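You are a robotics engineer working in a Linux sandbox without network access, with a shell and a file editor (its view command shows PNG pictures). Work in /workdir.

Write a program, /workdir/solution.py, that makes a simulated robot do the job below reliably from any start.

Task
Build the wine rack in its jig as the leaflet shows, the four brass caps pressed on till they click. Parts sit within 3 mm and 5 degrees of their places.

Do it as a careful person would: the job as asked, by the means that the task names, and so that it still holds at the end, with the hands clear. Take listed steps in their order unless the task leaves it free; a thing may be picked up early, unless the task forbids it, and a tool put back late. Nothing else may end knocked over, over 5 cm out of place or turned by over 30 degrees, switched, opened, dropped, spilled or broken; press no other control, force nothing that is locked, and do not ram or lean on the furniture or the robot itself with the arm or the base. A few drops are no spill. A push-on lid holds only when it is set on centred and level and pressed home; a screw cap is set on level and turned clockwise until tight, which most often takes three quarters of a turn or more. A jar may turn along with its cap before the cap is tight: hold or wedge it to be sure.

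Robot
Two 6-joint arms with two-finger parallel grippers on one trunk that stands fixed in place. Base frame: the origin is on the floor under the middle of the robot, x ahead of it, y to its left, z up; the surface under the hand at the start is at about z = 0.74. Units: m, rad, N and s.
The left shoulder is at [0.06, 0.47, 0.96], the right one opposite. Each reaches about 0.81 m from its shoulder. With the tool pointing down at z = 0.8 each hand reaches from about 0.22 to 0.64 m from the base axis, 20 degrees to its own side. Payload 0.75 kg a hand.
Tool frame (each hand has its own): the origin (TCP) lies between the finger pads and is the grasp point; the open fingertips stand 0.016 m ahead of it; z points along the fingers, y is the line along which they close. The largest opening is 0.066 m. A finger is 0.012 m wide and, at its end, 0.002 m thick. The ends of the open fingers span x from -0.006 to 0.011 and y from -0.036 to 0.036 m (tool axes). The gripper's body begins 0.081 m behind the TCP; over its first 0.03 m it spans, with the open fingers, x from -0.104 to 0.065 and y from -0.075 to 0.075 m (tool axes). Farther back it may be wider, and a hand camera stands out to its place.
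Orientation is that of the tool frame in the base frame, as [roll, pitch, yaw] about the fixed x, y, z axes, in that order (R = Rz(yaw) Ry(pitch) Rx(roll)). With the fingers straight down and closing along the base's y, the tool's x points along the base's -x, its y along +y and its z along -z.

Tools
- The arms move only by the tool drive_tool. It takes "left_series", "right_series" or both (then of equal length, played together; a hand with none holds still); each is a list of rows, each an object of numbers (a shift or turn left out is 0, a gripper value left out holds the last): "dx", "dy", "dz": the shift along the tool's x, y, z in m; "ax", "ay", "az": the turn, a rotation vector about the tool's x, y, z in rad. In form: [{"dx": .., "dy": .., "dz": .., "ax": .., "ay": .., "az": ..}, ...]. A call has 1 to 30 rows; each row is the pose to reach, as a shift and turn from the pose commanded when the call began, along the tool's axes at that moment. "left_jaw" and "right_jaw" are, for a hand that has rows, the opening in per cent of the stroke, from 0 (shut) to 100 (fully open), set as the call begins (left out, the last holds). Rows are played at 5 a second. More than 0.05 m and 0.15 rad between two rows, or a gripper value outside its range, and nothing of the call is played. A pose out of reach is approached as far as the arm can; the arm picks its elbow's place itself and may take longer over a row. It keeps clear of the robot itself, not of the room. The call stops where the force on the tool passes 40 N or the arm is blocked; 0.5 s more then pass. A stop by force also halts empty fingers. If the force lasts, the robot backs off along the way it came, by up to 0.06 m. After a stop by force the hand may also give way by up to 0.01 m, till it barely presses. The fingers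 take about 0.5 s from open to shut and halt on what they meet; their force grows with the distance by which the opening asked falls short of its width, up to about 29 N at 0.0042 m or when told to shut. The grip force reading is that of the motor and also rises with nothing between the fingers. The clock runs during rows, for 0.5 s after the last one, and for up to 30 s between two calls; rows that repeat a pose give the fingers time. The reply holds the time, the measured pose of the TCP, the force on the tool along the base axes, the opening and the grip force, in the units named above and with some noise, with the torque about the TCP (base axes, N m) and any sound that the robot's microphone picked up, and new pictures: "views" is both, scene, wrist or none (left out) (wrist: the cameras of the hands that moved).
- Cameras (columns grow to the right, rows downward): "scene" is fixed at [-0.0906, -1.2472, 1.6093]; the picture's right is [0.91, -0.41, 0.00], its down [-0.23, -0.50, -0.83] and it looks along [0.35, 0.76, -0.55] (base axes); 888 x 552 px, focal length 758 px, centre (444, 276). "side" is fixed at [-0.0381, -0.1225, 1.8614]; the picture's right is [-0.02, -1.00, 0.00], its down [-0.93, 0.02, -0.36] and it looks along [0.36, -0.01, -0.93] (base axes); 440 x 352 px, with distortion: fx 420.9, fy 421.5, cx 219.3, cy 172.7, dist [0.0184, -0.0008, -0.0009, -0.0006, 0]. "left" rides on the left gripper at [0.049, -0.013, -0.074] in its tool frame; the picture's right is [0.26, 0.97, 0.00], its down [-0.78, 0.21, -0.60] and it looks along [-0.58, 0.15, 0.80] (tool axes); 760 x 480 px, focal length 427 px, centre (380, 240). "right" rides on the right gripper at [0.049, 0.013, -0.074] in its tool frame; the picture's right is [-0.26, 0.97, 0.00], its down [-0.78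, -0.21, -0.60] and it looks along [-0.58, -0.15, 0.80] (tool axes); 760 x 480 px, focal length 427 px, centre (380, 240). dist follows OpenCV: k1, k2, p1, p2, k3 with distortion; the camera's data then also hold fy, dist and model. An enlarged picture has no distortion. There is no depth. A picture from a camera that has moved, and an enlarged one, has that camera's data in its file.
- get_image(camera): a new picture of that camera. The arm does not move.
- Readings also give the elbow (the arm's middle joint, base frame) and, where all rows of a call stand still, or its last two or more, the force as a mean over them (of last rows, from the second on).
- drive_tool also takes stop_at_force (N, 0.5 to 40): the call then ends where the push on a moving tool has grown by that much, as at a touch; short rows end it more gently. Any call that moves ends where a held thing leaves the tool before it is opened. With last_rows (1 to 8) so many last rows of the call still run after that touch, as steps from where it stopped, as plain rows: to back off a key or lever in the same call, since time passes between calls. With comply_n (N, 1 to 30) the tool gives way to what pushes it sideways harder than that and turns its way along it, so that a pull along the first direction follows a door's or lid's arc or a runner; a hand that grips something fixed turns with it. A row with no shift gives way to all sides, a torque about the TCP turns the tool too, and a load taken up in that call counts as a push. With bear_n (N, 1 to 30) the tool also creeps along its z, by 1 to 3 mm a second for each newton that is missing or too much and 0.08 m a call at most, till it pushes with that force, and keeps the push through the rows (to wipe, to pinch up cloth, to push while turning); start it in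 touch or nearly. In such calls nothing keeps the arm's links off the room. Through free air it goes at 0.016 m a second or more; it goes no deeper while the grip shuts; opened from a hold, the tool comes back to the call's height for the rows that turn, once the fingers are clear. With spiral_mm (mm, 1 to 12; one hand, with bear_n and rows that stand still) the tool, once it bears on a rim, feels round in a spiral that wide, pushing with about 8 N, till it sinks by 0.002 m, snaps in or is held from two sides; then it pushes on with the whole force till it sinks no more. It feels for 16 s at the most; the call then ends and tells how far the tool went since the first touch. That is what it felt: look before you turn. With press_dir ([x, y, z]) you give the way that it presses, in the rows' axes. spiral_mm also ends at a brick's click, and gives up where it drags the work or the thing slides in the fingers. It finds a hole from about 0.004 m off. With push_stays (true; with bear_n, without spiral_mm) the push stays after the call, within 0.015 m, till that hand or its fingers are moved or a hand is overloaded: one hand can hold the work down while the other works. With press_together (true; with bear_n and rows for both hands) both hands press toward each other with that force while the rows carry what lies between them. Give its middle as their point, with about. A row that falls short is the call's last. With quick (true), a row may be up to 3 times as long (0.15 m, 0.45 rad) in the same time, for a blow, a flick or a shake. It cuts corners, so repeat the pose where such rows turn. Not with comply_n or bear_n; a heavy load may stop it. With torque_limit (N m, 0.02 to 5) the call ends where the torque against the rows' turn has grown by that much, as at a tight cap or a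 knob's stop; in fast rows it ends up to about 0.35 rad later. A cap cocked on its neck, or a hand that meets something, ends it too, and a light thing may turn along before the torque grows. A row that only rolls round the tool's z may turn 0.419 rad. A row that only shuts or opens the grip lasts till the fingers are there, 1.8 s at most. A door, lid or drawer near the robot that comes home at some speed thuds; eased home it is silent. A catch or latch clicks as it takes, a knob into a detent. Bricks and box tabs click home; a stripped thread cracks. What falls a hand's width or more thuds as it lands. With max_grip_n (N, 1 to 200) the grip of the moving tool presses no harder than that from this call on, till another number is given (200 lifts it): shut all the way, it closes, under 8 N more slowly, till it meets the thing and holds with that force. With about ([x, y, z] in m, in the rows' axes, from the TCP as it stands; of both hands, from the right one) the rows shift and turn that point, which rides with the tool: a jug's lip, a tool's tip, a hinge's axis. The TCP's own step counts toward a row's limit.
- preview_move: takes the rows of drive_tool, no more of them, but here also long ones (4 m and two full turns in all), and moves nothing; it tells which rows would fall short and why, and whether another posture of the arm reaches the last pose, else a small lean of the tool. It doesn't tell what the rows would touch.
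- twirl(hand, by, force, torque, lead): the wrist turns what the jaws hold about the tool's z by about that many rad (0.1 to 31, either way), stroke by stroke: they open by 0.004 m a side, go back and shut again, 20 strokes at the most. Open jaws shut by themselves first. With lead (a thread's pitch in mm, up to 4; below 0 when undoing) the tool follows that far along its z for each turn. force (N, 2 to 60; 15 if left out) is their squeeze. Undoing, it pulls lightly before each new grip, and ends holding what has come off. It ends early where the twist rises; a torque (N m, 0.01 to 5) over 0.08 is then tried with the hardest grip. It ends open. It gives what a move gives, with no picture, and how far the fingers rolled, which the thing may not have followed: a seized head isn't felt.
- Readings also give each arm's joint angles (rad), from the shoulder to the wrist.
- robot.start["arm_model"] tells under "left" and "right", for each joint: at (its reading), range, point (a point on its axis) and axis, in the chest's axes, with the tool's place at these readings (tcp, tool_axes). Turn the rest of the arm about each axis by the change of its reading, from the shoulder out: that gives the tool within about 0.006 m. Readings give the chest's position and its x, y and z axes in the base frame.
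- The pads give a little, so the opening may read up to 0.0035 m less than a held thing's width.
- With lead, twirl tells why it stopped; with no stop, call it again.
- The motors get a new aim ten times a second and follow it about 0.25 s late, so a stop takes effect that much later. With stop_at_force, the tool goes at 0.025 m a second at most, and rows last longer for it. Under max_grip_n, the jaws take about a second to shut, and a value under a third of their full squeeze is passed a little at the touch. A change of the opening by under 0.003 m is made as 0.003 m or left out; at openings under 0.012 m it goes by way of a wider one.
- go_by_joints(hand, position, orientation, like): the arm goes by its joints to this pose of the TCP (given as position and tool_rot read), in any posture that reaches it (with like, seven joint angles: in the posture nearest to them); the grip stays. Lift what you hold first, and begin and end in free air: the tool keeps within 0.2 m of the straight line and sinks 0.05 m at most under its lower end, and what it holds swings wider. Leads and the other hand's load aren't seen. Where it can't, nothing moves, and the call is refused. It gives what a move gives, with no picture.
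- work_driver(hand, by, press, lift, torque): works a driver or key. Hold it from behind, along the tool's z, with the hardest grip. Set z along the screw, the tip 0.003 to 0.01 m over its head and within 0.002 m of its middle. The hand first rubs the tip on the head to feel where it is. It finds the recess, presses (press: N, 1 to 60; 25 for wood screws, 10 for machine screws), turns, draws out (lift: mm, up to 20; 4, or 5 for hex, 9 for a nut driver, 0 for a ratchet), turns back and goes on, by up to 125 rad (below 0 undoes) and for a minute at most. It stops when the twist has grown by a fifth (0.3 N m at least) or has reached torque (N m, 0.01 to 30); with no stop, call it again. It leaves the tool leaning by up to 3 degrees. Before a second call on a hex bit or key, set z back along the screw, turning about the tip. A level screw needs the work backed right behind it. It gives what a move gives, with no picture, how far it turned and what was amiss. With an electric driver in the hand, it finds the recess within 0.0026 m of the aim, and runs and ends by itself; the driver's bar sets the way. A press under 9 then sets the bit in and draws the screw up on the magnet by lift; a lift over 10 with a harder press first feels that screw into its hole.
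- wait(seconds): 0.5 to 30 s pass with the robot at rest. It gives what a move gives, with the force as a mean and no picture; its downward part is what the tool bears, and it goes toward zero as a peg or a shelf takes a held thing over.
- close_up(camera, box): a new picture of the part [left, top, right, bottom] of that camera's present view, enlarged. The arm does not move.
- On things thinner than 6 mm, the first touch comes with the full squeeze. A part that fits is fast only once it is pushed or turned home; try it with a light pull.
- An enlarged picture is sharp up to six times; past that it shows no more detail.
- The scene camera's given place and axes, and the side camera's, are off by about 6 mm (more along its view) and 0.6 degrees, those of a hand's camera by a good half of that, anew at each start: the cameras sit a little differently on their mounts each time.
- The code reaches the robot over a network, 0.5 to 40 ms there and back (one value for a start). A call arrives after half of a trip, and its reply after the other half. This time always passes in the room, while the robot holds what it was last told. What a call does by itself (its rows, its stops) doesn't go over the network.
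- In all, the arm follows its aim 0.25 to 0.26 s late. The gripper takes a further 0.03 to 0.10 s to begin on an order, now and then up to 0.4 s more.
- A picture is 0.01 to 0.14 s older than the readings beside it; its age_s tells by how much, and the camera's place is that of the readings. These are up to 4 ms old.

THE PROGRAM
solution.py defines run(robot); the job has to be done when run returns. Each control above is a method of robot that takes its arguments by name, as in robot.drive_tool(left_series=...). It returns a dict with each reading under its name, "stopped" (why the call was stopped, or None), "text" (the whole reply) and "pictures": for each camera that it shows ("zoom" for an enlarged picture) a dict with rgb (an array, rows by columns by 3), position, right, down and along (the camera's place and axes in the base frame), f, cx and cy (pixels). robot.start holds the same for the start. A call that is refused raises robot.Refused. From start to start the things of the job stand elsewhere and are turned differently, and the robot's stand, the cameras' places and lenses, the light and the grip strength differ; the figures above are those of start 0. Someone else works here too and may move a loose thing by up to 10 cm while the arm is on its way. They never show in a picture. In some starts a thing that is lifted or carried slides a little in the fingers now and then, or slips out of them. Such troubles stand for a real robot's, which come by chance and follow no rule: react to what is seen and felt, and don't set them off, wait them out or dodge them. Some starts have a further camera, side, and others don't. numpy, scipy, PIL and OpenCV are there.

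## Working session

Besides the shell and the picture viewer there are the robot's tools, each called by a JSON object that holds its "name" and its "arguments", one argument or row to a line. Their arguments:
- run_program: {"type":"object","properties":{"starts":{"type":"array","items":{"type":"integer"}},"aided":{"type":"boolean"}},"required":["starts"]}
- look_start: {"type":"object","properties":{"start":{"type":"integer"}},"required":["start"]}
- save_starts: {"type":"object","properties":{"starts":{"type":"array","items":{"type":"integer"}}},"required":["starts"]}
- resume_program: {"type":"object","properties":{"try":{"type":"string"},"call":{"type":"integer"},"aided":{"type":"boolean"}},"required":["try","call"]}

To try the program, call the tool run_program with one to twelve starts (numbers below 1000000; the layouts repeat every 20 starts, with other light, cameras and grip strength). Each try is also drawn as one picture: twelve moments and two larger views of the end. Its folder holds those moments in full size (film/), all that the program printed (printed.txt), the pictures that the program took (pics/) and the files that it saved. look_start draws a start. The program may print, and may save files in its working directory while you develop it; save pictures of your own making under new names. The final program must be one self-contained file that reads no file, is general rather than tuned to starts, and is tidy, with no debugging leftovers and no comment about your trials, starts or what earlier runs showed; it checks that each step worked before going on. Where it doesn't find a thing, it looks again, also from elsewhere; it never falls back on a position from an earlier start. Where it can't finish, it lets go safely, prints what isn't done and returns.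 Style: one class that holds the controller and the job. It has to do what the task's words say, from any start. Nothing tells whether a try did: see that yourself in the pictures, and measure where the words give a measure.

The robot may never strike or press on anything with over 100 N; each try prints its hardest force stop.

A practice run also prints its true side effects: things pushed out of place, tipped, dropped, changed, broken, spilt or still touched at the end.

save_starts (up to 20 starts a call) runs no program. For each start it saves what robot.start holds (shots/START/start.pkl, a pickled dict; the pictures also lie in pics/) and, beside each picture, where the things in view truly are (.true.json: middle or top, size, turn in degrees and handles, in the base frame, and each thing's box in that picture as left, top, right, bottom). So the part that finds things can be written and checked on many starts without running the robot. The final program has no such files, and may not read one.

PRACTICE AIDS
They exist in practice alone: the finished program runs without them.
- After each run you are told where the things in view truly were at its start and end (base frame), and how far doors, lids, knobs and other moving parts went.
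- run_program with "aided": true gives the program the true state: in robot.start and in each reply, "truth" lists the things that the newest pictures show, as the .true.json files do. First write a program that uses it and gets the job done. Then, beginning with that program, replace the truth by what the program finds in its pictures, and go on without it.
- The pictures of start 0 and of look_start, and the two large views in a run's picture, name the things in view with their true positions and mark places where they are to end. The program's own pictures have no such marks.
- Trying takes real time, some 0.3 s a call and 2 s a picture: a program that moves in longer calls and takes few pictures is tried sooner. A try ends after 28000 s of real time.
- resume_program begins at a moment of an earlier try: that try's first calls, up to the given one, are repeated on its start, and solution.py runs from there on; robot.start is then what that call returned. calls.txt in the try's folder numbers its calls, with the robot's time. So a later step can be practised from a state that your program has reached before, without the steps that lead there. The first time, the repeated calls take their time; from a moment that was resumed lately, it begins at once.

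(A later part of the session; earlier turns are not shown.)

```bash
cd /workdir; cat dev/src/d_job.py dev/src/e_control.py
```

```text
# ---------------------------------------------------------------- the leaflet's steps and the ways to hold a part

def seat(kind, x, y, z, yaw, depth):
    """A part's place in the rack, and how deep the part goes into what lies below it."""
    return Record(kind=kind, pose=shift(x * MM, y * MM, z * MM) @ turn(2, yaw * DEG), depth=depth * MM)


def layer(bottom, rail_depth, cross_depth):
    z, half = bottom + BAR_HEIGHT / 2, BAR_HEIGHT / 2
    return [seat('rail', PITCH, 0, z, 90, rail_depth), seat('rail', -PITCH, 0, z, 90, rail_depth),
            seat('cross', 0, PITCH, z, 0, cross_depth), seat('cross', 0, -PITCH, z, 0, cross_depth),
            seat('middle', 0, 0, z, 0, half), seat('key', 0, 0, z, 90, half)]


def corners(kind, z, depth):
    return [seat(kind, x * PITCH, y * PITCH, z, 0, depth) for x in (-1, 1) for y in (-1, 1)]


UPPER_LAYER = BAR_HEIGHT + POST_LENGTH
SEATS = (layer(0, 6, BAR_HEIGHT / 2) + corners('post', BAR_HEIGHT, LOWER_TENON)
         + layer(UPPER_LAYER, UPPER_TENON, UPPER_TENON - BAR_HEIGHT / 2)
         + corners('cap', UPPER_LAYER + BAR_HEIGHT, UPPER_TENON - BAR_HEIGHT))
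PAD = shift(4.75 * MM, 0, 11 * MM)


def grip_pose(kind, along, height, tilt, roll=0):
    """The jaws in a part's frame, the fingertips' lowest corner at a height over its underside."""
    low = SHAPES[kind].lo[2] + 5 * MM * (abs(np.sin(tilt)) + np.cos(tilt)) + 14 * MM * abs(np.sin(roll))
    return shift(along, 0, low + height) @ turn(0, roll) @ turn(1, np.pi + tilt) @ inverse(PAD)


def make_handling(kind):
    """How a kind of part is held: poses of the jaws in its frame with their costs, and its symmetries."""
    if kind == 'post':
        places, steepest = [(0, z, (z - 60) / 200) for z in (60, 75, 90, 104)], 66
    elif kind == 'cap':
        places, steepest = [(0, 2, 0)], 48
    else:
        places, steepest = [(s * x, 3, (x / 100) ** 2) for x in (20, 36, 52, 68) for s in (-1, 1)], 42
    tilts = np.arange(-steepest, steepest + 1, 6) * DEG
    grips = np.array([grip_pose(kind, x * MM, z * MM, tilt) for x, z, _ in places for tilt in tilts])
    costs = np.array([cost + .5 * (tilt - .1) ** 2 for _, _, cost in places for tilt in tilts])
    width = SHAPES[kind].hi[1] - SHAPES[kind].lo[1]
    points, radii = hand_balls(width + 10 * MM)
    fits = clearance(carry(grips, points), radii, [body(kind, shift())]) > 1.5 * MM
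    return Record(kind=kind, grips=grips[fits], costs=costs[fits], width=width, opening=width + 10 * MM,
                  turns=turn(2, np.arange(0, 360, 180 if kind in BARS else 15) * DEG),
                  back=(70 if kind == 'post' else 45) * MM)


HANDLING = {each.kind: make_handling(each.kind) for each in SEATS[:7] + SEATS[-1:]}
# How unsure a part's pose in the jaws is: on being taken, from look to look, and once it has slid.
TAKEN, CREEP = spread((2, .4, 2), (.5, 1.5, .5)), spread((.7, .15, .7), (.1, .5, .1))
SLIDE = spread((4, .1, 4), (.1, 4, .1))
SEATED = spread((.8, .8, .3), .3)
YAWS = np.arange(0, 180, 3) * DEG
SURE = .35
DETOUR = 1.2
CARD_LEAN = 25 * DEG
# Places on the left to survey the table from (eye x, y, z and target x, y); the right arm mirrors them.
STATIONS = ((-.15, .11, .33, -.12, .03), (-.19, .3, .33, -.17, .29), (-.08, .28, .38, -.04, .28),
            (.04, .3, .36, .12, .3), (.1, .14, .34, .17, .1))


# ---------------------------------------------------------------- the controller and the job

class RackBuilder:
    def __init__(self, robot):
        self.robot = robot
        self.rng = np.random.default_rng(0)
        self.jig = body('jig', shift())
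        self.holder = None
        self.fixtures, self.loose, self.built = [], [], []
        self.seats, self.handy = {}, set()
        self.ground = np.zeros(MAP_GRID.shape[:2], bool)
        self.table = Frame(shift(z=TABLE_Z), shape=blocks_shape(((-1000, -1000, -200), (1000, 1000, 0))))
        self.keep_out = [Frame(shift(), shape=blocks_shape(((-200, -700, 0), (450, 700, 150))))]
        self.arms = [self.make_arm(name) for name in ('left', 'right')]
        self.read(robot.start)

    # ------------------------------------------------------------ the arms

    def make_arm(self, name):
        """An arm's record. Its hand is the frame that the camera is fixed in, its jaws are the true tool frame."""
        start = self.robot.start
        shoulder = np.add(start['chest position'], start['arm_model'][name]['point'][1])
        hand = Frame(shift())
        jaws = Frame(shift(), spread(2.5, .35), parent=hand)
        mount = inverse(self.reading(start, name)) @ camera_pose(start['pictures'][name])
        return Record(name=name, shoulder=shift(*shoulder), stand=shift(*shoulder - [.44, 0, .74 - TABLE_Z]),
                      errors=np.zeros(24), cov=np.diag(ARM_ERRORS ** 2), friction=FRICTION.copy(),
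                      q=np.zeros(6), aim=None, width=0, tint=None, held=None,
                      hand=hand, jaws=jaws, camera=Frame(mount, parent=hand), grip=Frame(shift(), parent=jaws),
                      fingers=[Frame(shift(), None, finger_shape(side), jaws) for side in (-1, 1)],
                      palm=Frame(shift(), None, blocks_shape(*PALM), jaws),
                      forearm=Frame(shift(), shape=blocks_shape(((-330, -30, -30), (30, 30, 30)))),
                      upper_arm=Frame(shift(), shape=blocks_shape(((-30, -35, 0), (60, 35, 330)))),
                      base=Frame(shift(), shape=blocks_shape(((-300, -550, -400), (115, 550, -127)),
                                                             ((-70, -70, -127), (70, 70, 30)))))

    @staticmethod
    def reading(reply, name):
        R = Rotation.from_euler('xyz', reply[name + '_tool_rot']).as_matrix()
        return pose_of(reply[name + '_position'], R)

    def other(self, arm):
        return self.arms[arm is self.arms[0]]

    def read(self, reply):
        for arm in self.arms:
            arm.width = reply[arm.name + '_width']
            self.set_joints(arm, self.reading(reply, arm.name))

    def set_joints(self, arm, read_pose):
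        q = posture(inverse(arm.shoulder) @ read_pose, .6057)[0]
        kept = np.r_[np.ones(18), np.full(6, np.exp(-.05 - np.abs(q - arm.q).sum() / .4))]
        arm.errors *= kept
        arm.cov = arm.cov * np.outer(kept, kept) + np.diag((1 - kept ** 2) * ARM_ERRORS ** 2)
        arm.q = q
        self.pose_arm(arm)

    def pose_arm(self, arm):
        """Brings the arm's frames into line with its joints and with what is known of its errors."""
        frames, J = self.true_links(arm, arm.q), error_jacobian(arm.q + arm.errors[:6])
        arm.upper_arm.pose, arm.forearm.pose, arm.hand.pose = frames[1], frames[3], frames[6]
        arm.hand.cov = J @ arm.cov @ J.T
        arm.base.pose = arm.stand @ step_pose(arm.errors[6:12])
        for finger, side in zip(arm.fingers, (-1, 1)):
            finger.pose = shift(y=side * arm.width / 2)

    @staticmethod
    def true_links(arm, q):
        frames = [arm.stand @ step_pose(arm.errors[6:12]) @ T for T in links(q + arm.errors[:6])]
        return frames[:6] + [frames[6] @ step_pose(arm.errors[12:18] + arm.errors[18:])]

    def jaws_at(self, arm, q):
        return self.true_links(arm, q)[6] @ arm.jaws.pose

    @staticmethod
    def joints_for(arm, jaws):
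        """The joint readings that put the jaws at these poses, and by how much the arm falls short."""
        tool = step_pose(arm.errors[12:18] + arm.errors[18:]) @ arm.jaws.pose
        q, short = posture(inverse(arm.base.pose) @ jaws @ inverse(tool))
        return q - arm.errors[:6], short

    def learn(self, arm, expected, cov):
        """Takes a hand pose found in pictures into the estimate of the arm's errors."""
        gain = arm.cov @ error_jacobian(arm.q + arm.errors[:6]).T @ np.linalg.inv(arm.hand.cov)
        arm.errors += gain @ pose_step(inverse(expected) @ arm.hand.pose)
        arm.cov -= gain @ (arm.hand.cov - cov) @ gain.T
        self.pose_arm(arm)

    def sync(self, arm):
        """Makes the robot's command the pose that the arm is in."""
        T = arm.shoulder @ links(arm.q)[6]
        arm.aim = arm.q.copy()
        self.read(self.robot.go_by_joints(hand=arm.name, position=T[:3, 3].tolist(),
                                          orientation=Rotation.from_matrix(T[:3, :3]).as_euler('xyz').tolist()))

    def play(self, arm, aims, **options):
        """Commands these joint angles one after the other; gives the last reply."""
        if arm.aim is None:
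            self.sync(arm)
        rows = [arm.aim]
        for aim in aims:
            step = pose_step(inverse(links(rows[-1])[6]) @ links(aim)[6])
            count = int(max(np.linalg.norm(step[:3]) / .045, np.linalg.norm(step[3:]) / .135)) + 1
            rows += list(np.linspace(rows[-1], aim, count + 1)[1:])
        for first in range(1, len(rows), 20):
            poses = inverse(links(arm.aim)[6]) @ links(rows[first:first + 20])[6]
            series = [dict(zip(('dx', 'dy', 'dz', 'ax', 'ay', 'az'), pose_step(T).tolist())) for T in poses]
            reply = self.robot.drive_tool(**{arm.name + '_series': series}, **options)
            self.read(reply)
            arm.aim = None if reply['stopped'] else rows[first:first + 20][-1]
            if reply['stopped']:
                break
        return reply

    def drive(self, arm, path, learning=True, **options):
        """Leads the joints through the path, each commanded ahead by its friction, and lets them rest there."""
        q, lead, side, aims = arm.q, arm.friction.mean(0), np.full(6, -1), []
        for goal in path:
            moves = np.abs(goal - q) > 6e-4
            side, q = np.where(moves, goal > q, side), np.where(moves, goal, q)
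            lead = np.where(moves, arm.friction[side, np.arange(6)], lead)
            aims.append(q + lead)
        reply = self.play(arm, aims + [aims[-1], q + arm.friction.mean(0)], **options)
        if learning and not reply['stopped']:
            for joint in np.flatnonzero(side >= 0):
                arm.friction[side[joint], joint] += .7 * np.clip(q - arm.q, -.008, .008)[joint]
            arm.friction = np.sort(np.clip(arm.friction, FRICTION - .02, FRICTION + .02), 0)
        return reply

    def set_jaws(self, arm, width):
        options = {arm.name + '_jaw': float(np.clip(width / .066 * 100, 0, 100))}
        return self.play(arm, [arm.q if arm.aim is None else arm.aim] * 3, **options)

    def line(self, arm, goal, gap=.01):
        """The path that takes the jaws straight to a pose."""
        now = world(arm.jaws)
        step = pose_step(inverse(now) @ goal)
        count = int(max(np.linalg.norm(step[:3]) / gap, np.linalg.norm(step[3:]) / (4 * gap))) + 1
        return self.joints_for(arm, np.array([now @ step_pose(step * k / count) for k in range(1, count + 1)]))[0]

    def miss(self, arm, goal):
        """How far the fingertips, or the held part's marks, are from where this pose of the jaws puts them."""
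        points = np.array([[0, 0, .016]])
        if arm.held:
            points = carry(arm.grip.pose @ arm.held.pose, arm.held.shape.marks)
        return carry(goal, points) - carry(world(arm.jaws), points)

    def settle(self, arm, goal, within=.5 * MM, tries=5):
        """Goes straight to a pose and corrects till it is there; tells whether it is."""
        for _ in range(tries):
            if self.drive(arm, self.line(arm, goal))['stopped']:
                return False
            if np.linalg.norm(self.miss(arm, goal) * [1, 1, .6], axis=1).max() < within:
                return True
        return np.linalg.norm(self.miss(arm, goal), axis=1).max() < 4 * within

    # ------------------------------------------------------------ keeping clear

    def things(self):
        return self.fixtures + self.built + self.loose + [arm.held for arm in self.arms if arm.held]

    @staticmethod
    def parts_of(arm):
        return arm.fingers + [arm.palm, arm.forearm, arm.upper_arm]

    def obstacles(self):
        return [self.table] + self.fixtures + self.built + self.loose + self.keep_out + [arm.base for arm in self.arms]

    def room(self, arm, q, width, obstacles, load=None, enough=.02):
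        """For each posture, the least distance of the hand, the forearm and a load from the obstacles."""
        points, radii = hand_balls(width)
        if load is not None:
            cover = np.concatenate([skin(box(*limits), .016) for limits in load.shape.boxes])
            points = np.r_[points, carry(arm.grip.pose @ load.pose, cover)]
            radii = np.r_[radii, np.zeros(len(cover))]
        frames = self.true_links(arm, q)
        forearm = carry(frames[3], np.outer(np.linspace(-FOREARM, 0, 9), [1, 0, 0]))
        return clearance(np.concatenate([carry(frames[6] @ arm.jaws.pose, points), forearm], 1),
                         np.r_[radii, np.full(9, .042)], obstacles, enough)

    def route(self, arm, goal, width):
        """A clear path of the joints to a posture: up, across and down; None if there is none."""
        obstacles, rival = self.obstacles(), self.parts_of(self.other(arm))
        rival += [self.other(arm).held] if self.other(arm).held else []
        ends = self.jaws_at(arm, np.array([arm.q, goal]))
        best, most = None, 0
        for extra in (0, .03, .06, .1, .15, .2, .26):
            raised = [shift(z=ends[:, 2, 3].max() + extra - T[2, 3]) @ T for T in ends]
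            stops = [arm.q, *np.clip(self.joints_for(arm, np.array(raised))[0], JOINT_LO, JOINT_HI), goal]
            path = []
            for a, b in zip(stops, stops[1:]):
                step = pose_step(inverse(links(a)[6]) @ links(b)[6])
                count = max(np.linalg.norm(step[:3]) / .015, np.abs(b - a).max() / .055)
                path += list(np.linspace(a, b, int(count) + 2)[1:]) if count > .2 else []
            path = np.array(path + [goal])
            room = np.minimum(self.room(arm, path, width, obstacles, arm.held),
                              self.room(arm, path, width, rival, arm.held, .04) - .02)
            away = np.linalg.norm(self.jaws_at(arm, path)[:, None, :3, 3] - ends[:, :3, 3], axis=2).min(1)
            spare = (room - np.minimum(.2 * away - .004, .012)).min()
            if spare > 0:
                return path
            if room[away > .01].min(initial=1) > most:
                best, most = path, room[away > .01].min(initial=1)
        return best if most > .004 else None

    def travel(self, arm, goal, width=None):
        """Takes the arm to a posture, the other arm making way if need be; tells whether it got there."""
        path = self.route(arm, goal, width or arm.width)
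        if path is None and self.make_way(self.other(arm)):
            path = self.route(arm, goal, width or arm.width)
        if path is None:
            return False
        options = {arm.name + '_jaw': float(min(width / .066 * 100, 100))} if width else {}
        rows = np.r_[path[:1], path[2:-2:2], path[-2:]]
        if self.drive(arm, rows, **options)['stopped']:
            return False
        if np.abs(arm.q - goal).max() > .06:
            self.sync(arm)
        return np.abs(arm.q - goal).max() <= .06

    def make_way(self, arm):
        """Folds the arm away on its own side."""
        rest = np.array([.15 if arm.name == 'right' else -.15, -.45, 2.1, 0, 1.3, np.clip(arm.q[5], -1.5, 1.5)])
        path = self.route(arm, rest, arm.width) if np.abs(arm.q - rest).max() > .1 else None
        return path is not None and not self.drive(arm, np.r_[path[:1], path[2:-2:2], path[-2:]])['stopped']

    # ------------------------------------------------------------ looking

    def picture(self, arm, focus=None, zoom=1):
        """A view from a hand's camera, enlarged about a point of the world if one is given."""
        if focus is None:
            picture = self.robot.get_image(camera=arm.name)['pictures'][arm.name]
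        else:
            whole = self.robot.start['pictures'][arm.name]
            size = np.array(whole['rgb'].shape[1::-1])
            lens = Record(camera=arm.camera, f=whole['f'], centre=np.array([whole['cx'], whole['cy']]))
            half = size / zoom / 2
            middle = np.clip(project(lens, focus)[0], half, size - half)
            corners = np.r_[middle - half, middle + half].round().astype(int).tolist()
            picture = self.robot.close_up(camera=arm.name, box=corners)['pictures']['zoom']
        self.set_joints(arm, camera_pose(picture) @ inverse(arm.camera.pose))
        rgb = picture['rgb'].astype(np.float32)
        if arm.tint is None:
            arm.tint = table_tone(rgb)
        chance = materials(cv2.resize(rgb, None, fx=.5, fy=.5, interpolation=cv2.INTER_AREA), arm.tint)
        return Record(rgb=rgb, chance=chance, tint=arm.tint, arm=arm, camera=arm.camera, f=picture['f'],
                      centre=np.array([picture['cx'], picture['cy']]) - .5, size=np.array(rgb.shape[1::-1]),
                      blinds=arm.fingers + self.parts_of(self.other(arm)))

    @staticmethod
    def freeze(view):
        """The view as it is now, no longer following the arms."""
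        return Record(**{**vars(view), 'camera': Frame(world(view.camera)),
                         'blinds': [Frame(world(part), shape=part.shape) for part in view.blinds]})

    def viewpoints(self, arm, eyes, target):
        """Clear postures in which the camera looks at the target from one of the eyes, the handiest first."""
        along = unit(target - np.asarray(eyes))
        right = unit(np.cross(along, [0, 1, .01]))
        sights = np.array([pose_of(eye, np.c_[r, np.cross(a, r), a]) for eye, r, a in zip(eyes, right, along)])
        cameras = sights[:, None] @ turn(2, np.arange(18) * 20 * DEG) @ turn(0, -12 * DEG)
        q, short = self.joints_for(arm, cameras @ inverse(arm.camera.pose) @ arm.jaws.pose)
        cost = strain(q) + .05 * np.abs(q - arm.q).sum(-1) + np.where(short > 0, np.inf, 0)
        use = np.argsort(cost, 1)[:, :3]
        q, cost = np.take_along_axis(q, use[..., None], 1).reshape(-1, 6), np.take_along_axis(cost, use, 1).ravel()
        q = q[np.argsort(cost)[:np.isfinite(cost).sum()]]
        return q[self.room(arm, q, .066, self.obstacles(), enough=.03) > .025] if len(q) else q

    def look_from(self, arm, eye, target):
        """A view of the target from about the eye, or None if the arm can't get there."""
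        toward = unit((arm.base.pose[:3, 3] - eye) * [1, 1, 0])
        for back in np.arange(0, .2, .04):
            for q in self.viewpoints(arm, [eye + back * toward], target)[:2]:
                if self.travel(arm, q, .066):
                    return self.picture(arm)
        return None

    def observe(self, views, part=None):
        """Fits the hands and the known things to the views, and learns from it; tells whether they, and the part, show."""
        things, hands = self.things(), [view.arm.hand for view in views]
        moves = {thing: thing.parent or thing for thing in things if thing not in self.fixtures}
        free = hands + list(moves.values())
        before = [frame.pose for frame in free]
        prior = [self.seats.get(frame, frame).pose for frame in free]
        still = [thing for thing in things if thing is not part and thing.parent is None]
        for attempt in range(4):
            for view, hand in zip(views, hands):
                for _ in range(2 if attempt > 1 or np.trace(hand.cov[:3, :3]) > (3 * MM) ** 2 else 0):
                    search(view, still, things, [hand], self.rng)
            if part and attempt:
                mover, cov = moves[part], moves[part].cov
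                mover.cov = cov + attempt ** 2 * (SLIDE if part.parent else lying(part.pose, 4, 2))
                for view in views:
                    search(view, [part], things, [mover], self.rng, 600)
            result = fit(views, things, things, free, prior, (14, 8, 5, 3))
            if part and attempt:
                mover.cov = cov
            if result.support > .4 and result.found.sum() > 30 and (not part or self.shows(views, part, result)):
                break
            for frame, pose in zip(free, before):
                frame.pose = pose
        else:
            return False
        for view, pose in zip(views, before):
            self.learn(view.arm, pose, result.cov[view.arm.hand])
        for (thing, mover), found in zip(moves.items(), result.found.sum(0)[len(self.fixtures):]):
            if thing not in self.built and found > 10:
                mover.cov = result.cov[mover] + (CREEP if thing.parent else lying(thing.pose, 1, .4))
        return True

    def shows(self, views, part, result):
        k = self.things().index(part)
        due, found = result.due[:, k].sum(), result.found[:, k].sum()
        return found > 8 and found / due * filled(views, part, self.things()) ** .5 > SURE

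    def locate_jaws(self, view):
        """Finds the fingers in their own camera's view."""
        arm = view.arm
        expected = arm.jaws.pose
        if np.trace(arm.jaws.cov[:3, :3]) > (2 * MM) ** 2:
            search(view, arm.fingers, [], [arm.jaws], self.rng)
        result = fit([view], arm.fingers, [], [arm.jaws], [expected], (10, 6, 4))
        if result.support > .3:
            arm.jaws.cov = result.cov[arm.jaws] + spread(.2, .03)
        else:
            arm.jaws.pose = expected
```

```bash
cd /workdir; cat dev/src/f_survey.py dev/src/g_plan.py dev/src/z_end.py; cat dev/use.sh dev/mk.sh dev/w_survey.py dev/ed.py dev/sv.py
```

```text
    # ------------------------------------------------------------ finding things

    def find_jig(self):
        """Finds the jig, makes it the world's origin and locates both hands by it."""
        for x, y in ((-.1, .17), (-.02, .13), (-.14, .26)):
            views = [self.look_from(arm, np.array([x, side * y, .42]), np.array([x + .1, side * .06, 0]))
                     for arm, side in zip(self.arms, (1, -1))]
            views = [view for view in views if view]
            for view in views:
                self.locate_jaws(view)
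            chance = table_map(views, [], 0)
            yaws = np.arange(-40, 41, 5) * DEG
            for _, pose in oblongs(chance[..., PLY], chance[..., TABLE], *BOARD[:2], yaws, 1):
                self.fixtures = [self.jig]
                self.move_origin(pose)
                if sum(self.observe([view]) for view in views):
                    return
                self.move_origin(inverse(pose))
                self.fixtures = []
        raise RuntimeError('the jig is not to be seen')

    def move_origin(self, pose):
        self.keep_out[0].pose = inverse(pose) @ self.keep_out[0].pose
        for arm in self.arms:
            arm.stand = inverse(pose) @ arm.stand
            self.pose_arm(arm)

    def tour(self, stations):
        """Views of the table from stations on the left (eye x, y, z and target x, y), mirrored on the right."""
        views = []
        for arm, side in zip(self.arms, (1, -1)):
            self.make_way(self.other(arm))
            for x, y, z, tx, ty in stations:
                view = self.look_from(arm, np.array([x, side * y, z]), np.array([tx, side * ty, 0]))
                if view:
                    self.locate_jaws(view)
                    self.observe([view])
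                    views.append(self.freeze(view))
        return views

    def match(self, views, things, scenery):
        """Fits a guessed thing, and those that ride on it, to the views; tells how well they show there."""
        thing, scenery = things[0], scenery + things
        shown = [len(samples(view, things, scenery, 14).point) for view in views]
        best = [views[k] for k in np.argsort(shown)[::-1][:3] if shown[k] > .2 * max(shown)]
        if not best:
            return 0
        guess = thing.pose
        search(best[0], things, scenery, [thing], self.rng, 400)
        result = fit(best, things, scenery, [thing], [guess], (8, 5, 3, 3))
        thing.cov = result.cov[thing] + lying(thing.pose, 1.5, .5)
        notches = notches_agree(views, thing, scenery) if thing.kind in BARS else 0
        return result.support * np.mean([filled(best, each, scenery) for each in things]) ** .5 * (1 + notches / 2)

    def find_posts(self, views):
        """Finds the holder with the posts in it."""
        chance, tries = table_map(views, self.things(), TABLE_Z + HOLDER[2] * MM), []
        wood = chance[..., PLY] + chance[..., BEECH] + chance[..., OAK] / 2
        for _, spot in oblongs(wood, chance[..., TABLE], *HOLDER[1::-1], YAWS, 4):
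            pose = shift(z=TABLE_Z + HOLDER[2] * MM) @ spot @ turn(2, 90 * DEG)
            holder = body('holder', pose, lying(pose, 10, 3))
            things = [holder] + [body('post', shift(y=y * MM), parent=holder) for y in HOLDER_HOLES]
            tries.append((self.match(views, things, self.things()), things))
        score, things = max(tries, key=lambda row: row[0], default=(0, None))
        if score > SURE:
            self.holder = things[0]
            self.fixtures.append(self.holder)
            self.loose += [body('post', world(post), spread((1, 1, .3), (.4, .4, .01))) for post in things[1:]]

    def find_walls(self, views):
        """Keeps the arms off the leaflet and the other cards, which lean back from the far side of the table."""
        chance = table_map(views, self.things(), TABLE_Z)
        self.ground = cv2.morphologyEx(np.uint8(chance[..., TABLE] > .5), cv2.MORPH_CLOSE, np.ones((17, 17))) > 0
        card = (cv2.blur(chance[..., CARD], (3, 2)) > .6) & (MAP_GRID[..., 0] > BOARD[0] / 2 * MM)
        strips = card.reshape(len(card), -1, 5).any(2)
        feet = np.where(strips.any(0), MAP_GRID[strips.argmax(0), 0, 0] - 8 * MM, MAP_GRID[-1, 0, 0])
        feet = np.floor(np.minimum(feet, np.median(feet)) / .005) * .005
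        firsts = np.flatnonzero(np.diff(feet, prepend=0))
        self.keep_out = [Frame(shift(feet[a], MAP_GRID[0, 5 * a, 1], TABLE_Z) @ turn(1, CARD_LEAN),
                               shape=blocks_shape(((0, 0, 0), (200, 20 * (b - a), 400))))
                         for a, b in zip(firsts, [*firsts[1:], len(feet)])]

    def lacking(self, kind):
        return sum(each.kind == kind for each in SEATS) - sum(thing.kind == kind for thing in self.things())

    def find_parts(self, views):
        """Looks in the views for the bars and caps that aren't known."""
        for kinds in (('rail', 'cross'), ('middle', 'key'), ('cap',)):
            count, shape = sum(map(self.lacking, kinds)), SHAPES[kinds[0]]
            if count <= 0:
                continue
            size = (shape.hi - shape.lo) / MM
            chance, tries = table_map(views, self.things() + self.keep_out, TABLE_Z + .7 * size[2] * MM), []
            yaws = YAWS if size[0] > size[1] else [0]
            for _, spot in oblongs(chance[..., shape.material], chance[..., TABLE], *size[:2], yaws, count + 3):
                pose = shift(z=TABLE_Z - shape.lo[2]) @ spot
                guesses = [body(kind, pose, lying(pose, 10, 2)) for kind in kinds]
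                tries.append(max([(self.match(views, [guess], self.things()), guess) for guess in guesses],
                                 key=lambda row: row[0]))
            for score, part in sorted(tries, key=lambda row: -row[0]):
                if score > SURE and self.lacking(part.kind) > 0 and self.apart(part):
                    self.loose.append(part)

    def apart(self, part):
        """Whether a part's body is free of all known things."""
        points = carry(world(part), part.shape.filling)[None]
        return clearance(points, np.zeros(points.shape[1]), [t for t in self.things() if t is not part])[0] > -2 * MM

    # ------------------------------------------------------------ planning

    def stance_costs(self, arm, handling, jaws, obstacles, worst=1):
        """What it costs to take or leave a part with the jaws at these poses; infinite from worst mm amiss."""
        stages = [shift(z=.03) @ jaws]
        if obstacles:
            stages += [jaws @ shift(z=-share * handling.back) for share in (0, .5, 1)]
        q, short = self.joints_for(arm, np.array(stages))
        short = short.max(0) / MM
        costs = np.where(short > worst - 1, np.inf, strain(q).max(0) + short)
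        for stage in q[1:] if obstacles else ():
            use = np.isfinite(costs)
            room = self.room(arm, stage[use], handling.opening, obstacles, enough=5 * MM) / MM
            costs[use] += np.where(room < -worst, np.inf, (1 - room / 5) ** 2)
        return costs

    def site_costs(self, handling, poses, obstacles=()):
        """The costs of having a part at a pose, or at each of several: by arm, pose, symmetric turn and grip."""
        jaws = (poses[..., None, :, :] @ handling.turns)[..., None, :, :] @ handling.grips
        return np.array([self.stance_costs(arm, handling, jaws, obstacles) for arm in self.arms]) + handling.costs / 2

    def best_move(self, part, handling, taking, leaving, target):
        """The cheapest arm and grip for a move, from the costs at its two ends."""
        costs = taking + leaving.min(1, keepdims=True)
        a, turned, k = np.unravel_index(costs.argmin(), costs.shape)
        return Record(cost=costs.min(), arm=self.arms[a], part=part, target=target,
                      grip=handling.turns[turned] @ handling.grips[k])

    def scene_at(self, index, without=None):
        """The obstacles that there will be when a seat's turn comes."""
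        wanted = {each.kind for each in SEATS[index:]}
        present = [thing for thing in self.obstacles()
                   if thing is not without and (thing not in self.loose or thing.kind in wanted)]
        return present + [body(each.kind, each.pose) for each in SEATS[len(self.built):index]]

    def assign(self, kind):
        """The direct moves that fill the open seats of a kind most cheaply, in the seats' order."""
        handling, parts = HANDLING[kind], [part for part in self.loose if part.kind == kind]
        moves = []
        for index in [k for k in range(len(self.built), len(SEATS)) if SEATS[k].kind == kind][:len(parts)]:
            if not moves or SEATS[index - 1].kind != kind:
                takings = [self.site_costs(handling, world(part), self.scene_at(index, part)) for part in parts]
            leaving = self.site_costs(handling, SEATS[index].pose, self.scene_at(index))
            moves.append([self.best_move(part, handling, taking, leaving, SEATS[index])
                          for part, taking in zip(parts, takings)])
        costs = np.array([[min(move.cost, 2 * DETOUR) for move in row] for row in moves]).reshape(len(moves), len(parts))
        costs[:1] += [[10 * np.isinf(move.cost) * (kind == 'post') for move in row] for row in moves[:1]]
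        return [moves[i][k] for i, k in zip(*linear_sum_assignment(costs))]

    def skewed_grip(self, part, obstacles):
        """A way to hold, a little askew, a part that no square grip reaches."""
        handling, bar = HANDLING[part.kind], part.kind in BARS
        lo = np.array([-np.pi, -.09 * bar, 2 * MM, -45 * DEG, -15 * DEG])
        hi = np.array([np.pi, .09 * bar, 6 * MM, 45 * DEG, 15 * DEG])
        choices = []
        for arm in self.arms:
            trials = self.rng.uniform(lo, hi, (1500, 5))
            for scale in (.06, .04, .02, .01, 0):
                yaws = np.round(trials[:, 0] / np.pi) * np.pi if bar else trials[:, 0]
                grips = turn(2, yaws) @ np.array([grip_pose(part.kind, *row[1:]) for row in trials])
                costs = self.stance_costs(arm, handling, world(part) @ grips, obstacles, 15 if scale else 2)
                costs += (trials[:, 4] / hi[4]) ** 2 + (trials[:, 2] / hi[2]) ** 2 + (trials[:, 1] / .1) ** 2
                best = np.argsort(costs)[:30]
                trials = np.clip(np.tile(trials[best], (8, 1)) + scale * (hi - lo) * self.rng.normal(size=(240, 5)), lo, hi)
            choices.append((grips[best[0]], costs[best[0]]))
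        grips, costs = map(np.array, zip(*choices))
        taking = np.full((2, len(handling.turns), 2), np.inf)
        taking[[0, 1], 0, [0, 1]] = costs
        return Record(**{**vars(handling), 'grips': grips, 'costs': np.zeros(2)}), taking

    def free_spots(self, part, obstacles):
        """Poses on the table at which the part would lie clear of everything."""
        shape = part.shape
        places = MAP_GRID[::6, ::6][self.ground[::6, ::6]]
        poses = np.array([shift(x, y, TABLE_Z - shape.lo[2]) @ turn(2, 90 * DEG) for x, y in places])
        points = carry(poses, skin(box(shape.lo - [.008, .008, 0], shape.hi + [.008, .008, 0]), .015))
        cells = np.clip((points[..., :2] - MAP_GRID[0, 0]) // MAP_CELL, 0, np.array(self.ground.shape) - 1).astype(int)
        others = [thing for thing in obstacles if thing not in (part, self.table)]
        clear = clearance(points, np.zeros(points.shape[1]), others) > 5 * MM
        return poses[clear & self.ground[cells[..., 0], cells[..., 1]].all(1)]

    def detour(self, part, target):
        """The move to a spot on the table from which the part can go on to its seat when that one's turn comes."""
        index = [each is target for each in SEATS].index(True)
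        now, later = self.scene_at(len(self.built), part), self.scene_at(index, part)
        square = handling = HANDLING[part.kind]
        taking = self.site_costs(handling, world(part), now)
        if taking.min() > 2 * DETOUR:
            handling, taking = min((handling, taking), self.skewed_grip(part, now), key=lambda way: way[1].min())
        best, spots = Record(cost=np.inf), self.free_spots(part, now + later)
        if taking.min() == np.inf or not len(spots):
            return best
        leaving = self.site_costs(square, target.pose, later).min(1, keepdims=True)
        estimate = sum((self.site_costs(way, spots) + end[:, None]).min((0, 2, 3))
                       for way, end in ((handling, taking.min(1, keepdims=True)), (square, leaving)))
        estimate += DETOUR + np.linalg.norm(spots[:, :2, 3] - world(part)[:2, 3], axis=1) / 2
        for _ in range(25):
            k = estimate.argmin()
            if estimate[k] + .2 >= best.cost:
                break
            move = self.best_move(part, handling, taking, self.site_costs(handling, spots[k], now),
                                  Record(kind=part.kind, pose=spots[k], depth=0))
            move.cost += DETOUR + (self.site_costs(square, spots[k], later) + leaving).min()
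            best = move if move.cost < best.cost else best
            estimate += np.linalg.norm(spots[:, :2, 3] - spots[k, :2, 3], axis=1) < .05
            estimate[k] = np.inf
        return best

    def plan(self):
        """The next move: one that brings out a part which the growing rack would shut in, or one for the next seat."""
        kind = SEATS[len(self.built)].kind
        for later in ('cap', *BARS) if kind == 'post' else ('cap',):
            if later not in self.handy and later != kind:
                awkward = [move for move in self.assign(later) if move.cost > 2 * DETOUR]
                for move in awkward:
                    detour = self.detour(move.part, move.target)
                    if detour.cost < move.cost:
                        return detour
                if not awkward:
                    self.handy.add(later)
        for move in self.assign(kind)[:1]:
            if move.cost > 2 * DETOUR and kind != 'post':
                move = min(move, self.detour(move.part, move.target), key=lambda each: each.cost)
            if move.cost < np.inf:
                return move
        return None

def run(robot):
    RackBuilder(robot).run()
#!/bin/sh
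cd /workdir/dev && ./mk.sh && cat rack.py $1 > ../solution.py
#!/bin/sh
cd /workdir/dev && cat src/[a-z]_*.py > rack.py

import pickle, time
def pack(view):
    d=dict(vars(view)); d['rgb']=cv2.imencode('.png',view.rgb.astype(np.uint8))[1]; d.pop('chance'); d['arm']=view.arm.name
    d['camera']=world(view.camera); d['blinds']=[world(b) for b in view.blinds]; return d
class Dev(RackBuilder):
    def locate(self,view):
        e=view.arm.hand.pose; t=time.process_time(); ok=super().locate(view); d=pose_step(inverse(e)@view.arm.hand.pose)
        print(view.arm.name[0],'locate',ok,(d[:3]/MM).round(1),(d[3:]/DEG).round(2),'jaws',(view.arm.jaws.pose[:3,3]/MM).round(1),round(time.process_time()-t,1),file=self.f,flush=True); return ok
    def run(self):
        self.f=open('dbg.txt','w')
        self.find_jig()
        views=self.tour([(-.15,.11,.33,-.12,.03),(-.12,.28,.36,-.08,.28),(.04,.30,.36,.1,.3),(.1,.14,.34,.17,.1)])
        pickle.dump(([pack(v) for v in views],[{k:v for k,v in vars(a).items() if isinstance(v,np.ndarray)}|dict(jaws_pose=a.jaws.pose,mount=a.camera.pose) for a in self.arms]),open('survey.pkl','wb'))
        if SERVO:
          for arm,side in zip(self.arms[::-1],(-1,1)):
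            self.make_way(self.other(arm))
            for yaw,tilt in ((0,0),(1.57,0),(0,.5),(-1.57,side*.5)):
                goal=shift(-.06,side*.1+.06*(side>0),.2)@turn(2,yaw)@turn(1,np.pi-tilt)
                q,short=self.joints_for(arm,goal)
                if short>0 or not self.travel(arm,q,.03): print('no',short,file=self.f); continue
                for dz,n in ((0,4),(-.02,3),(-.025,1),(-.03,1),(-.035,1),(-.04,2)):
                    g=shift(z=dz)@goal; out=[(self.miss(arm,g)[0]/MM).round(1)] if dz==0 else []
                    for k in range(n):
                        self.drive(arm,self.line(arm,g)); out.append((self.miss(arm,g)[0]/MM).round(1))
                    if n>1: self.read(self.robot.wait(seconds=2)); out+=['w',(self.miss(arm,g)[0]/MM).round(1)]
                    print(dz,*out,(pose_step(inverse(g)@world(arm.jaws))[3:]/DEG).round(2),file=self.f,flush=True)
                print((arm.friction*1e3).round(0).tolist(),file=self.f)
SERVO=False
def run(robot): Dev(robot).run()
def sub(f,*pairs):
    s=open('/workdir/dev/src/'+f).read()
    for a,b in pairs:
        assert a in s,a
        s=s.replace(a,b)
    open('/workdir/dev/src/'+f,'w').write(s)
def between(f,a,b,new):
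    s=open('/workdir/dev/src/'+f).read(); i=s.index(a); j=s.index(b,i) if b else len(s)
    open('/workdir/dev/src/'+f,'w').write(s[:i]+new+s[j:])
import pickle,sys,glob,time
from rack import *
from mont import mont
from tr import truth
names={'oak rail':'rail','oak cross bar':'cross','dark cross bar':'middle','dark key bar':'key','oak post':'post'}
class Fake:
    def __init__(s,start): s.start=pickle.load(open(f'/workdir/shots/{start%20}/start.pkl','rb'))
def load(folder,cls=RackBuilder):
    start=int(folder.rstrip('/').split('start')[-1]); b=cls(Fake(start))
    packed,arms=pickle.load(open(folder+'/survey.pkl','rb'))
    for a,d in zip(b.arms,arms):
        for k,v in d.items():
            if k=='jaws_pose': a.jaws.pose=v
            elif k=='mount': a.camera.pose=v
            else: setattr(a,k,v)
        a.width=.066; b.pose_arm(a)
    b.fixtures=[b.jig]; views=[]
    for d in packed:
        d=dict(d); a=b.arms[d['arm']=='right']; rgb=cv2.imdecode(d['rgb'],1).astype(np.float32)
        shapes=[p.shape for p in a.fingers+b.parts_of(b.other(a))]
        d.update(rgb=rgb,arm=a,camera=Frame(d['camera']),blinds=[Frame(p,shape=s) for p,s in zip(d['blinds'],shapes)],chance=materials(cv2.resize(rgb,None,fx=.5,fy=.5,interpolation=cv2.INTER_AREA),d['tint']))
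        views.append(Record(**d))
    return b,views,start
def true_things(start):
    T=truth(start%20); hc=np.mean([t['centre'] for t in T if t['name']=='oak post'],0); o=np.array([hc[0]-.183,hc[1]-.1,.748])
    return [(names[t['name']],np.array(t['centre'])-o,t['yaw']) for t in T],o
PAL=np.array([(60,150,60),(240,210,130),(200,130,60),(70,40,30),(255,80,0),(255,255,0),(60,60,90),(255,220,200),(255,255,255)],float)
def paint(chance): return np.ascontiguousarray((chance@PAL)[::-1,::-1,::-1].astype(np.uint8))
def to_map(p): return (int(MAP_GRID.shape[1]-1-(p[1]-MAP_GRID[0,0,1])/MAP_CELL),int(MAP_GRID.shape[0]-1-(p[0]-MAP_GRID[0,0,0])/MAP_CELL))
def overlay(view,things,scenery=None):
    im=np.ascontiguousarray(view.rgb[...,::-1].astype(np.uint8))
    if things:
        s=samples(view,things,scenery or things,4)
        for p in s.pixel: cv2.circle(im,(int(round(p[0]*16)),int(round(p[1]*16))),8,(255,255,0),-1,cv2.LINE_AA,4)
    return im
```

View /workdir/start0/pics/000_scene.png

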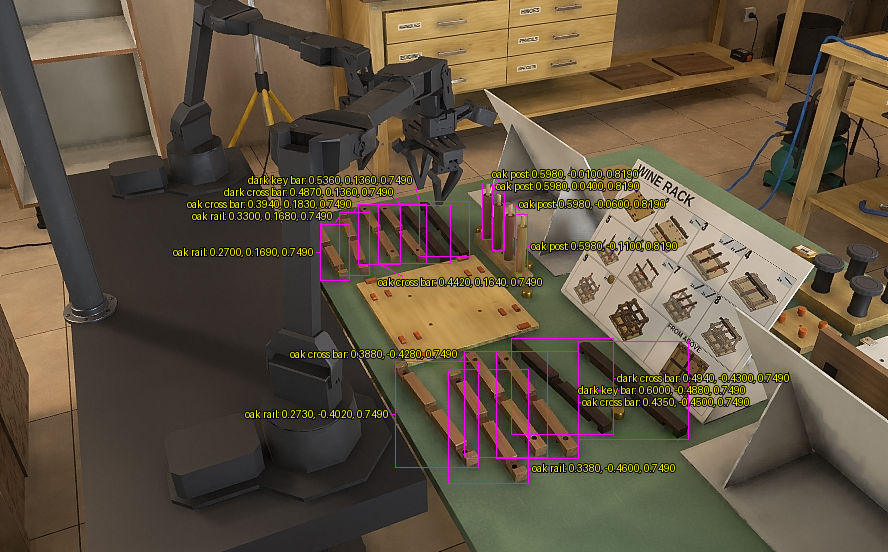

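```bash
cd /workdir; cat dev/t7.py dev/t4.py; ls runs; ls runs/011_start1; cat runs/011_start1/dbg.txt; cat runs/011_start1/calls.txt | cut -c1-200 | head -40
```

```text
from sv import *
import os
def prepared(s):
    f=glob.glob(f'../runs/0[01]*_start{s}/survey.pkl')[-1][:-11]
    b,views,_=load(f)
    if os.path.exists(f'prep{s}.pkl'):
        hp,L,W,g=pickle.load(open(f'prep{s}.pkl','rb'))
    else:
        b.find_posts(views); b.find_walls(views); b.find_parts(views)
        T,o=true_things(s)
        L=[(p.kind,p.pose) for p in b.loose if p.kind not in BARS]+[(k,shift(*c)@turn(2,y*DEG)) for k,c,y in T if k!='post']
        hp,W,g=b.holder.pose,b.keep_out,b.ground; pickle.dump((hp,L,W,g),open(f'prep{s}.pkl','wb'))
    b.holder=body('holder',hp); b.fixtures=[b.jig,b.holder]; b.keep_out=W; b.ground=g; b.loose=[body(k,p) for k,p in L]
    return b
def show(m):
    g=m.grip@PAD; tilt=np.degrees(np.arctan2(g[2,0],-g[2,2]))
    return '%s%s%.1f(%.0f%s)'%(m.part.kind[:2],m.arm.name[0].upper(),m.cost,tilt,' r%.0f'%np.degrees(g[2,1]) if abs(g[2,1])>.001 else '')
if __name__=='__main__':
  for s in map(int,sys.argv[1:]):
    b=prepared(s); out=[]; t=time.time()
    for target in SEATS:
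        for k in range(8):
            m=b.plan()
            if m is None: out.append('FAIL '+target.kind); b.built.append(body(target.kind,target.pose)); break
            out.append(show(m)+('' if m.target is target else '->(%.2f,%.2f)'%tuple(m.target.pose[:2,3])))
            m.part.pose=m.target.pose
            if os.environ.get('V'): print(out[-1],round(time.time()-t),flush=True)
            if m.target is target: b.loose.remove(m.part); b.built.append(m.part); break
    print(s,'%.0fs'%(time.time()-t),*out,flush=True)
from sv import *
class D(RackBuilder):
    def match(self,views,things,scenery):
        r=super().match(views,things,scenery); self.log.append((things[0],r)); return r
for f in sys.argv[1:]:
    b,views,s=load(f,D); b.log=[]; t=time.time()
    b.find_posts(views); b.find_walls(views); b.find_parts(views)
    T,o=true_things(s); errs=[]; wrong=[]
    for p in b.loose:
        if p.kind=='cap': continue
        k,c,yaw=min(T,key=lambda t:np.linalg.norm(t[1][:2]-p.pose[:2,3]))
        errs.append(np.abs(c[:2]-p.pose[:2,3]).max()/MM)
        if k!=p.kind: wrong.append((k,p.kind))
    acc=[r for t_,r in b.log if t_ in b.loose]; 
    near=lambda t_:min(np.linalg.norm(t_.pose[:2,3]-p.pose[:2,3]) for p in b.loose+b.fixtures)<.01
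    rej=[round(r,2) for t_,r in b.log if not near(t_)]
    marg=[(t_.kind,round(r-max(r2 for t2,r2 in b.log if t2 is not t_ and np.linalg.norm(t2.pose[:2,3]-t_.pose[:2,3])<.03),2)) for t_,r in b.log if t_ in b.loose and t_.kind in BARS]
    print(s,'n',len(b.loose),'err %.1f'%max(errs),'wrong',wrong,'holder %.2f'%[r for t_,r in b.log if t_ is b.holder][0],'min acc %.2f'%min(acc),'max rej',max(rej,default=0),'margin',{k:float(min(m for kk,m in marg if kk==k)) for k in BARS},'walls',sorted({round(float(w.pose[0,3]),3) for w in b.keep_out}),len(b.keep_out),'t %.1f'%(time.time()-t))
    pickle.dump(b.loose,open(f'loose{s}.pkl','wb'))
002_start0
003_start0
004_start0
005_start0
006_start0
006_start20
007_start0
008_start0
009_start0
010_start0
011_start1
011_start10
011_start2
011_start3
011_start4
011_start5
011_start6
011_start7
011_start8
011_start9
calls.txt
dbg.txt
film
film.png
pics
printed.txt
solution.py
survey.pkl
l locate True [-10.6 -12.3   1. ] [ 3.79 -5.86 -2.1 ] jaws [ 0.5 -0.2 -3.5] 0.3
r locate True [-33.5   2.4 -12.5] [0.39 5.03 0.31] jaws [-1.1  2.9  2.9] 0.5
l locate True [-1.7  0.1  5.6] [ 0.87 -0.45  0.31] jaws [ 0.5 -0.2 -3.5] 0.4
l locate True [2.7 1.3 1.6] [-0.14  0.4   0.01] jaws [ 0.4 -0.2 -3.5] 0.0
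l locate False [ 0.  0. -0.] [0. 0. 0.] jaws [ 0.4 -0.2 -3.5] 0.0
l locate True [-1.5 -0.2  2.5] [ 0.51 -1.51  0.26] jaws [ 0.4 -0.2 -3.5] 0.2
r locate True [-3.7 -2.1 -1.1] [0.39 0.02 0.3 ] jaws [-1.1  2.9  2.9] 0.5
r locate True [-0.9  3.5 -0.7] [-0.21 -0.16  0.1 ] jaws [-1.1  2.9  3. ] 0.2
r locate False [ 0. -0.  0.] [ 0. -0.  0.] jaws [-1.1  2.9  2.9] 0.0
r locate True [3.8 0.4 2.8] [0.26 0.13 0.16] jaws [-1.1  2.9  2.9] 0.2
1 0.8 s go_by_joints
2 3.4 s drive_tool
3 3.4 s get_image
4 4.3 s go_by_joints
5 6.6 s drive_tool
6 6.7 s get_image
7 14.1 s drive_tool
8 17.6 s drive_tool
9 17.7 s get_image
10 21.1 s drive_tool
11 21.1 s get_image
12 23.8 s drive_tool
13 23.8 s get_image
14 27.5 s drive_tool
15 27.5 s get_image
16 32.4 s drive_tool
17 35.8 s drive_tool
18 35.8 s get_image
19 39.4 s drive_tool
20 39.4 s get_image
21 42.0 s drive_tool
22 42.0 s get_image
23 44.9 s drive_tool
24 44.9 s get_image
```

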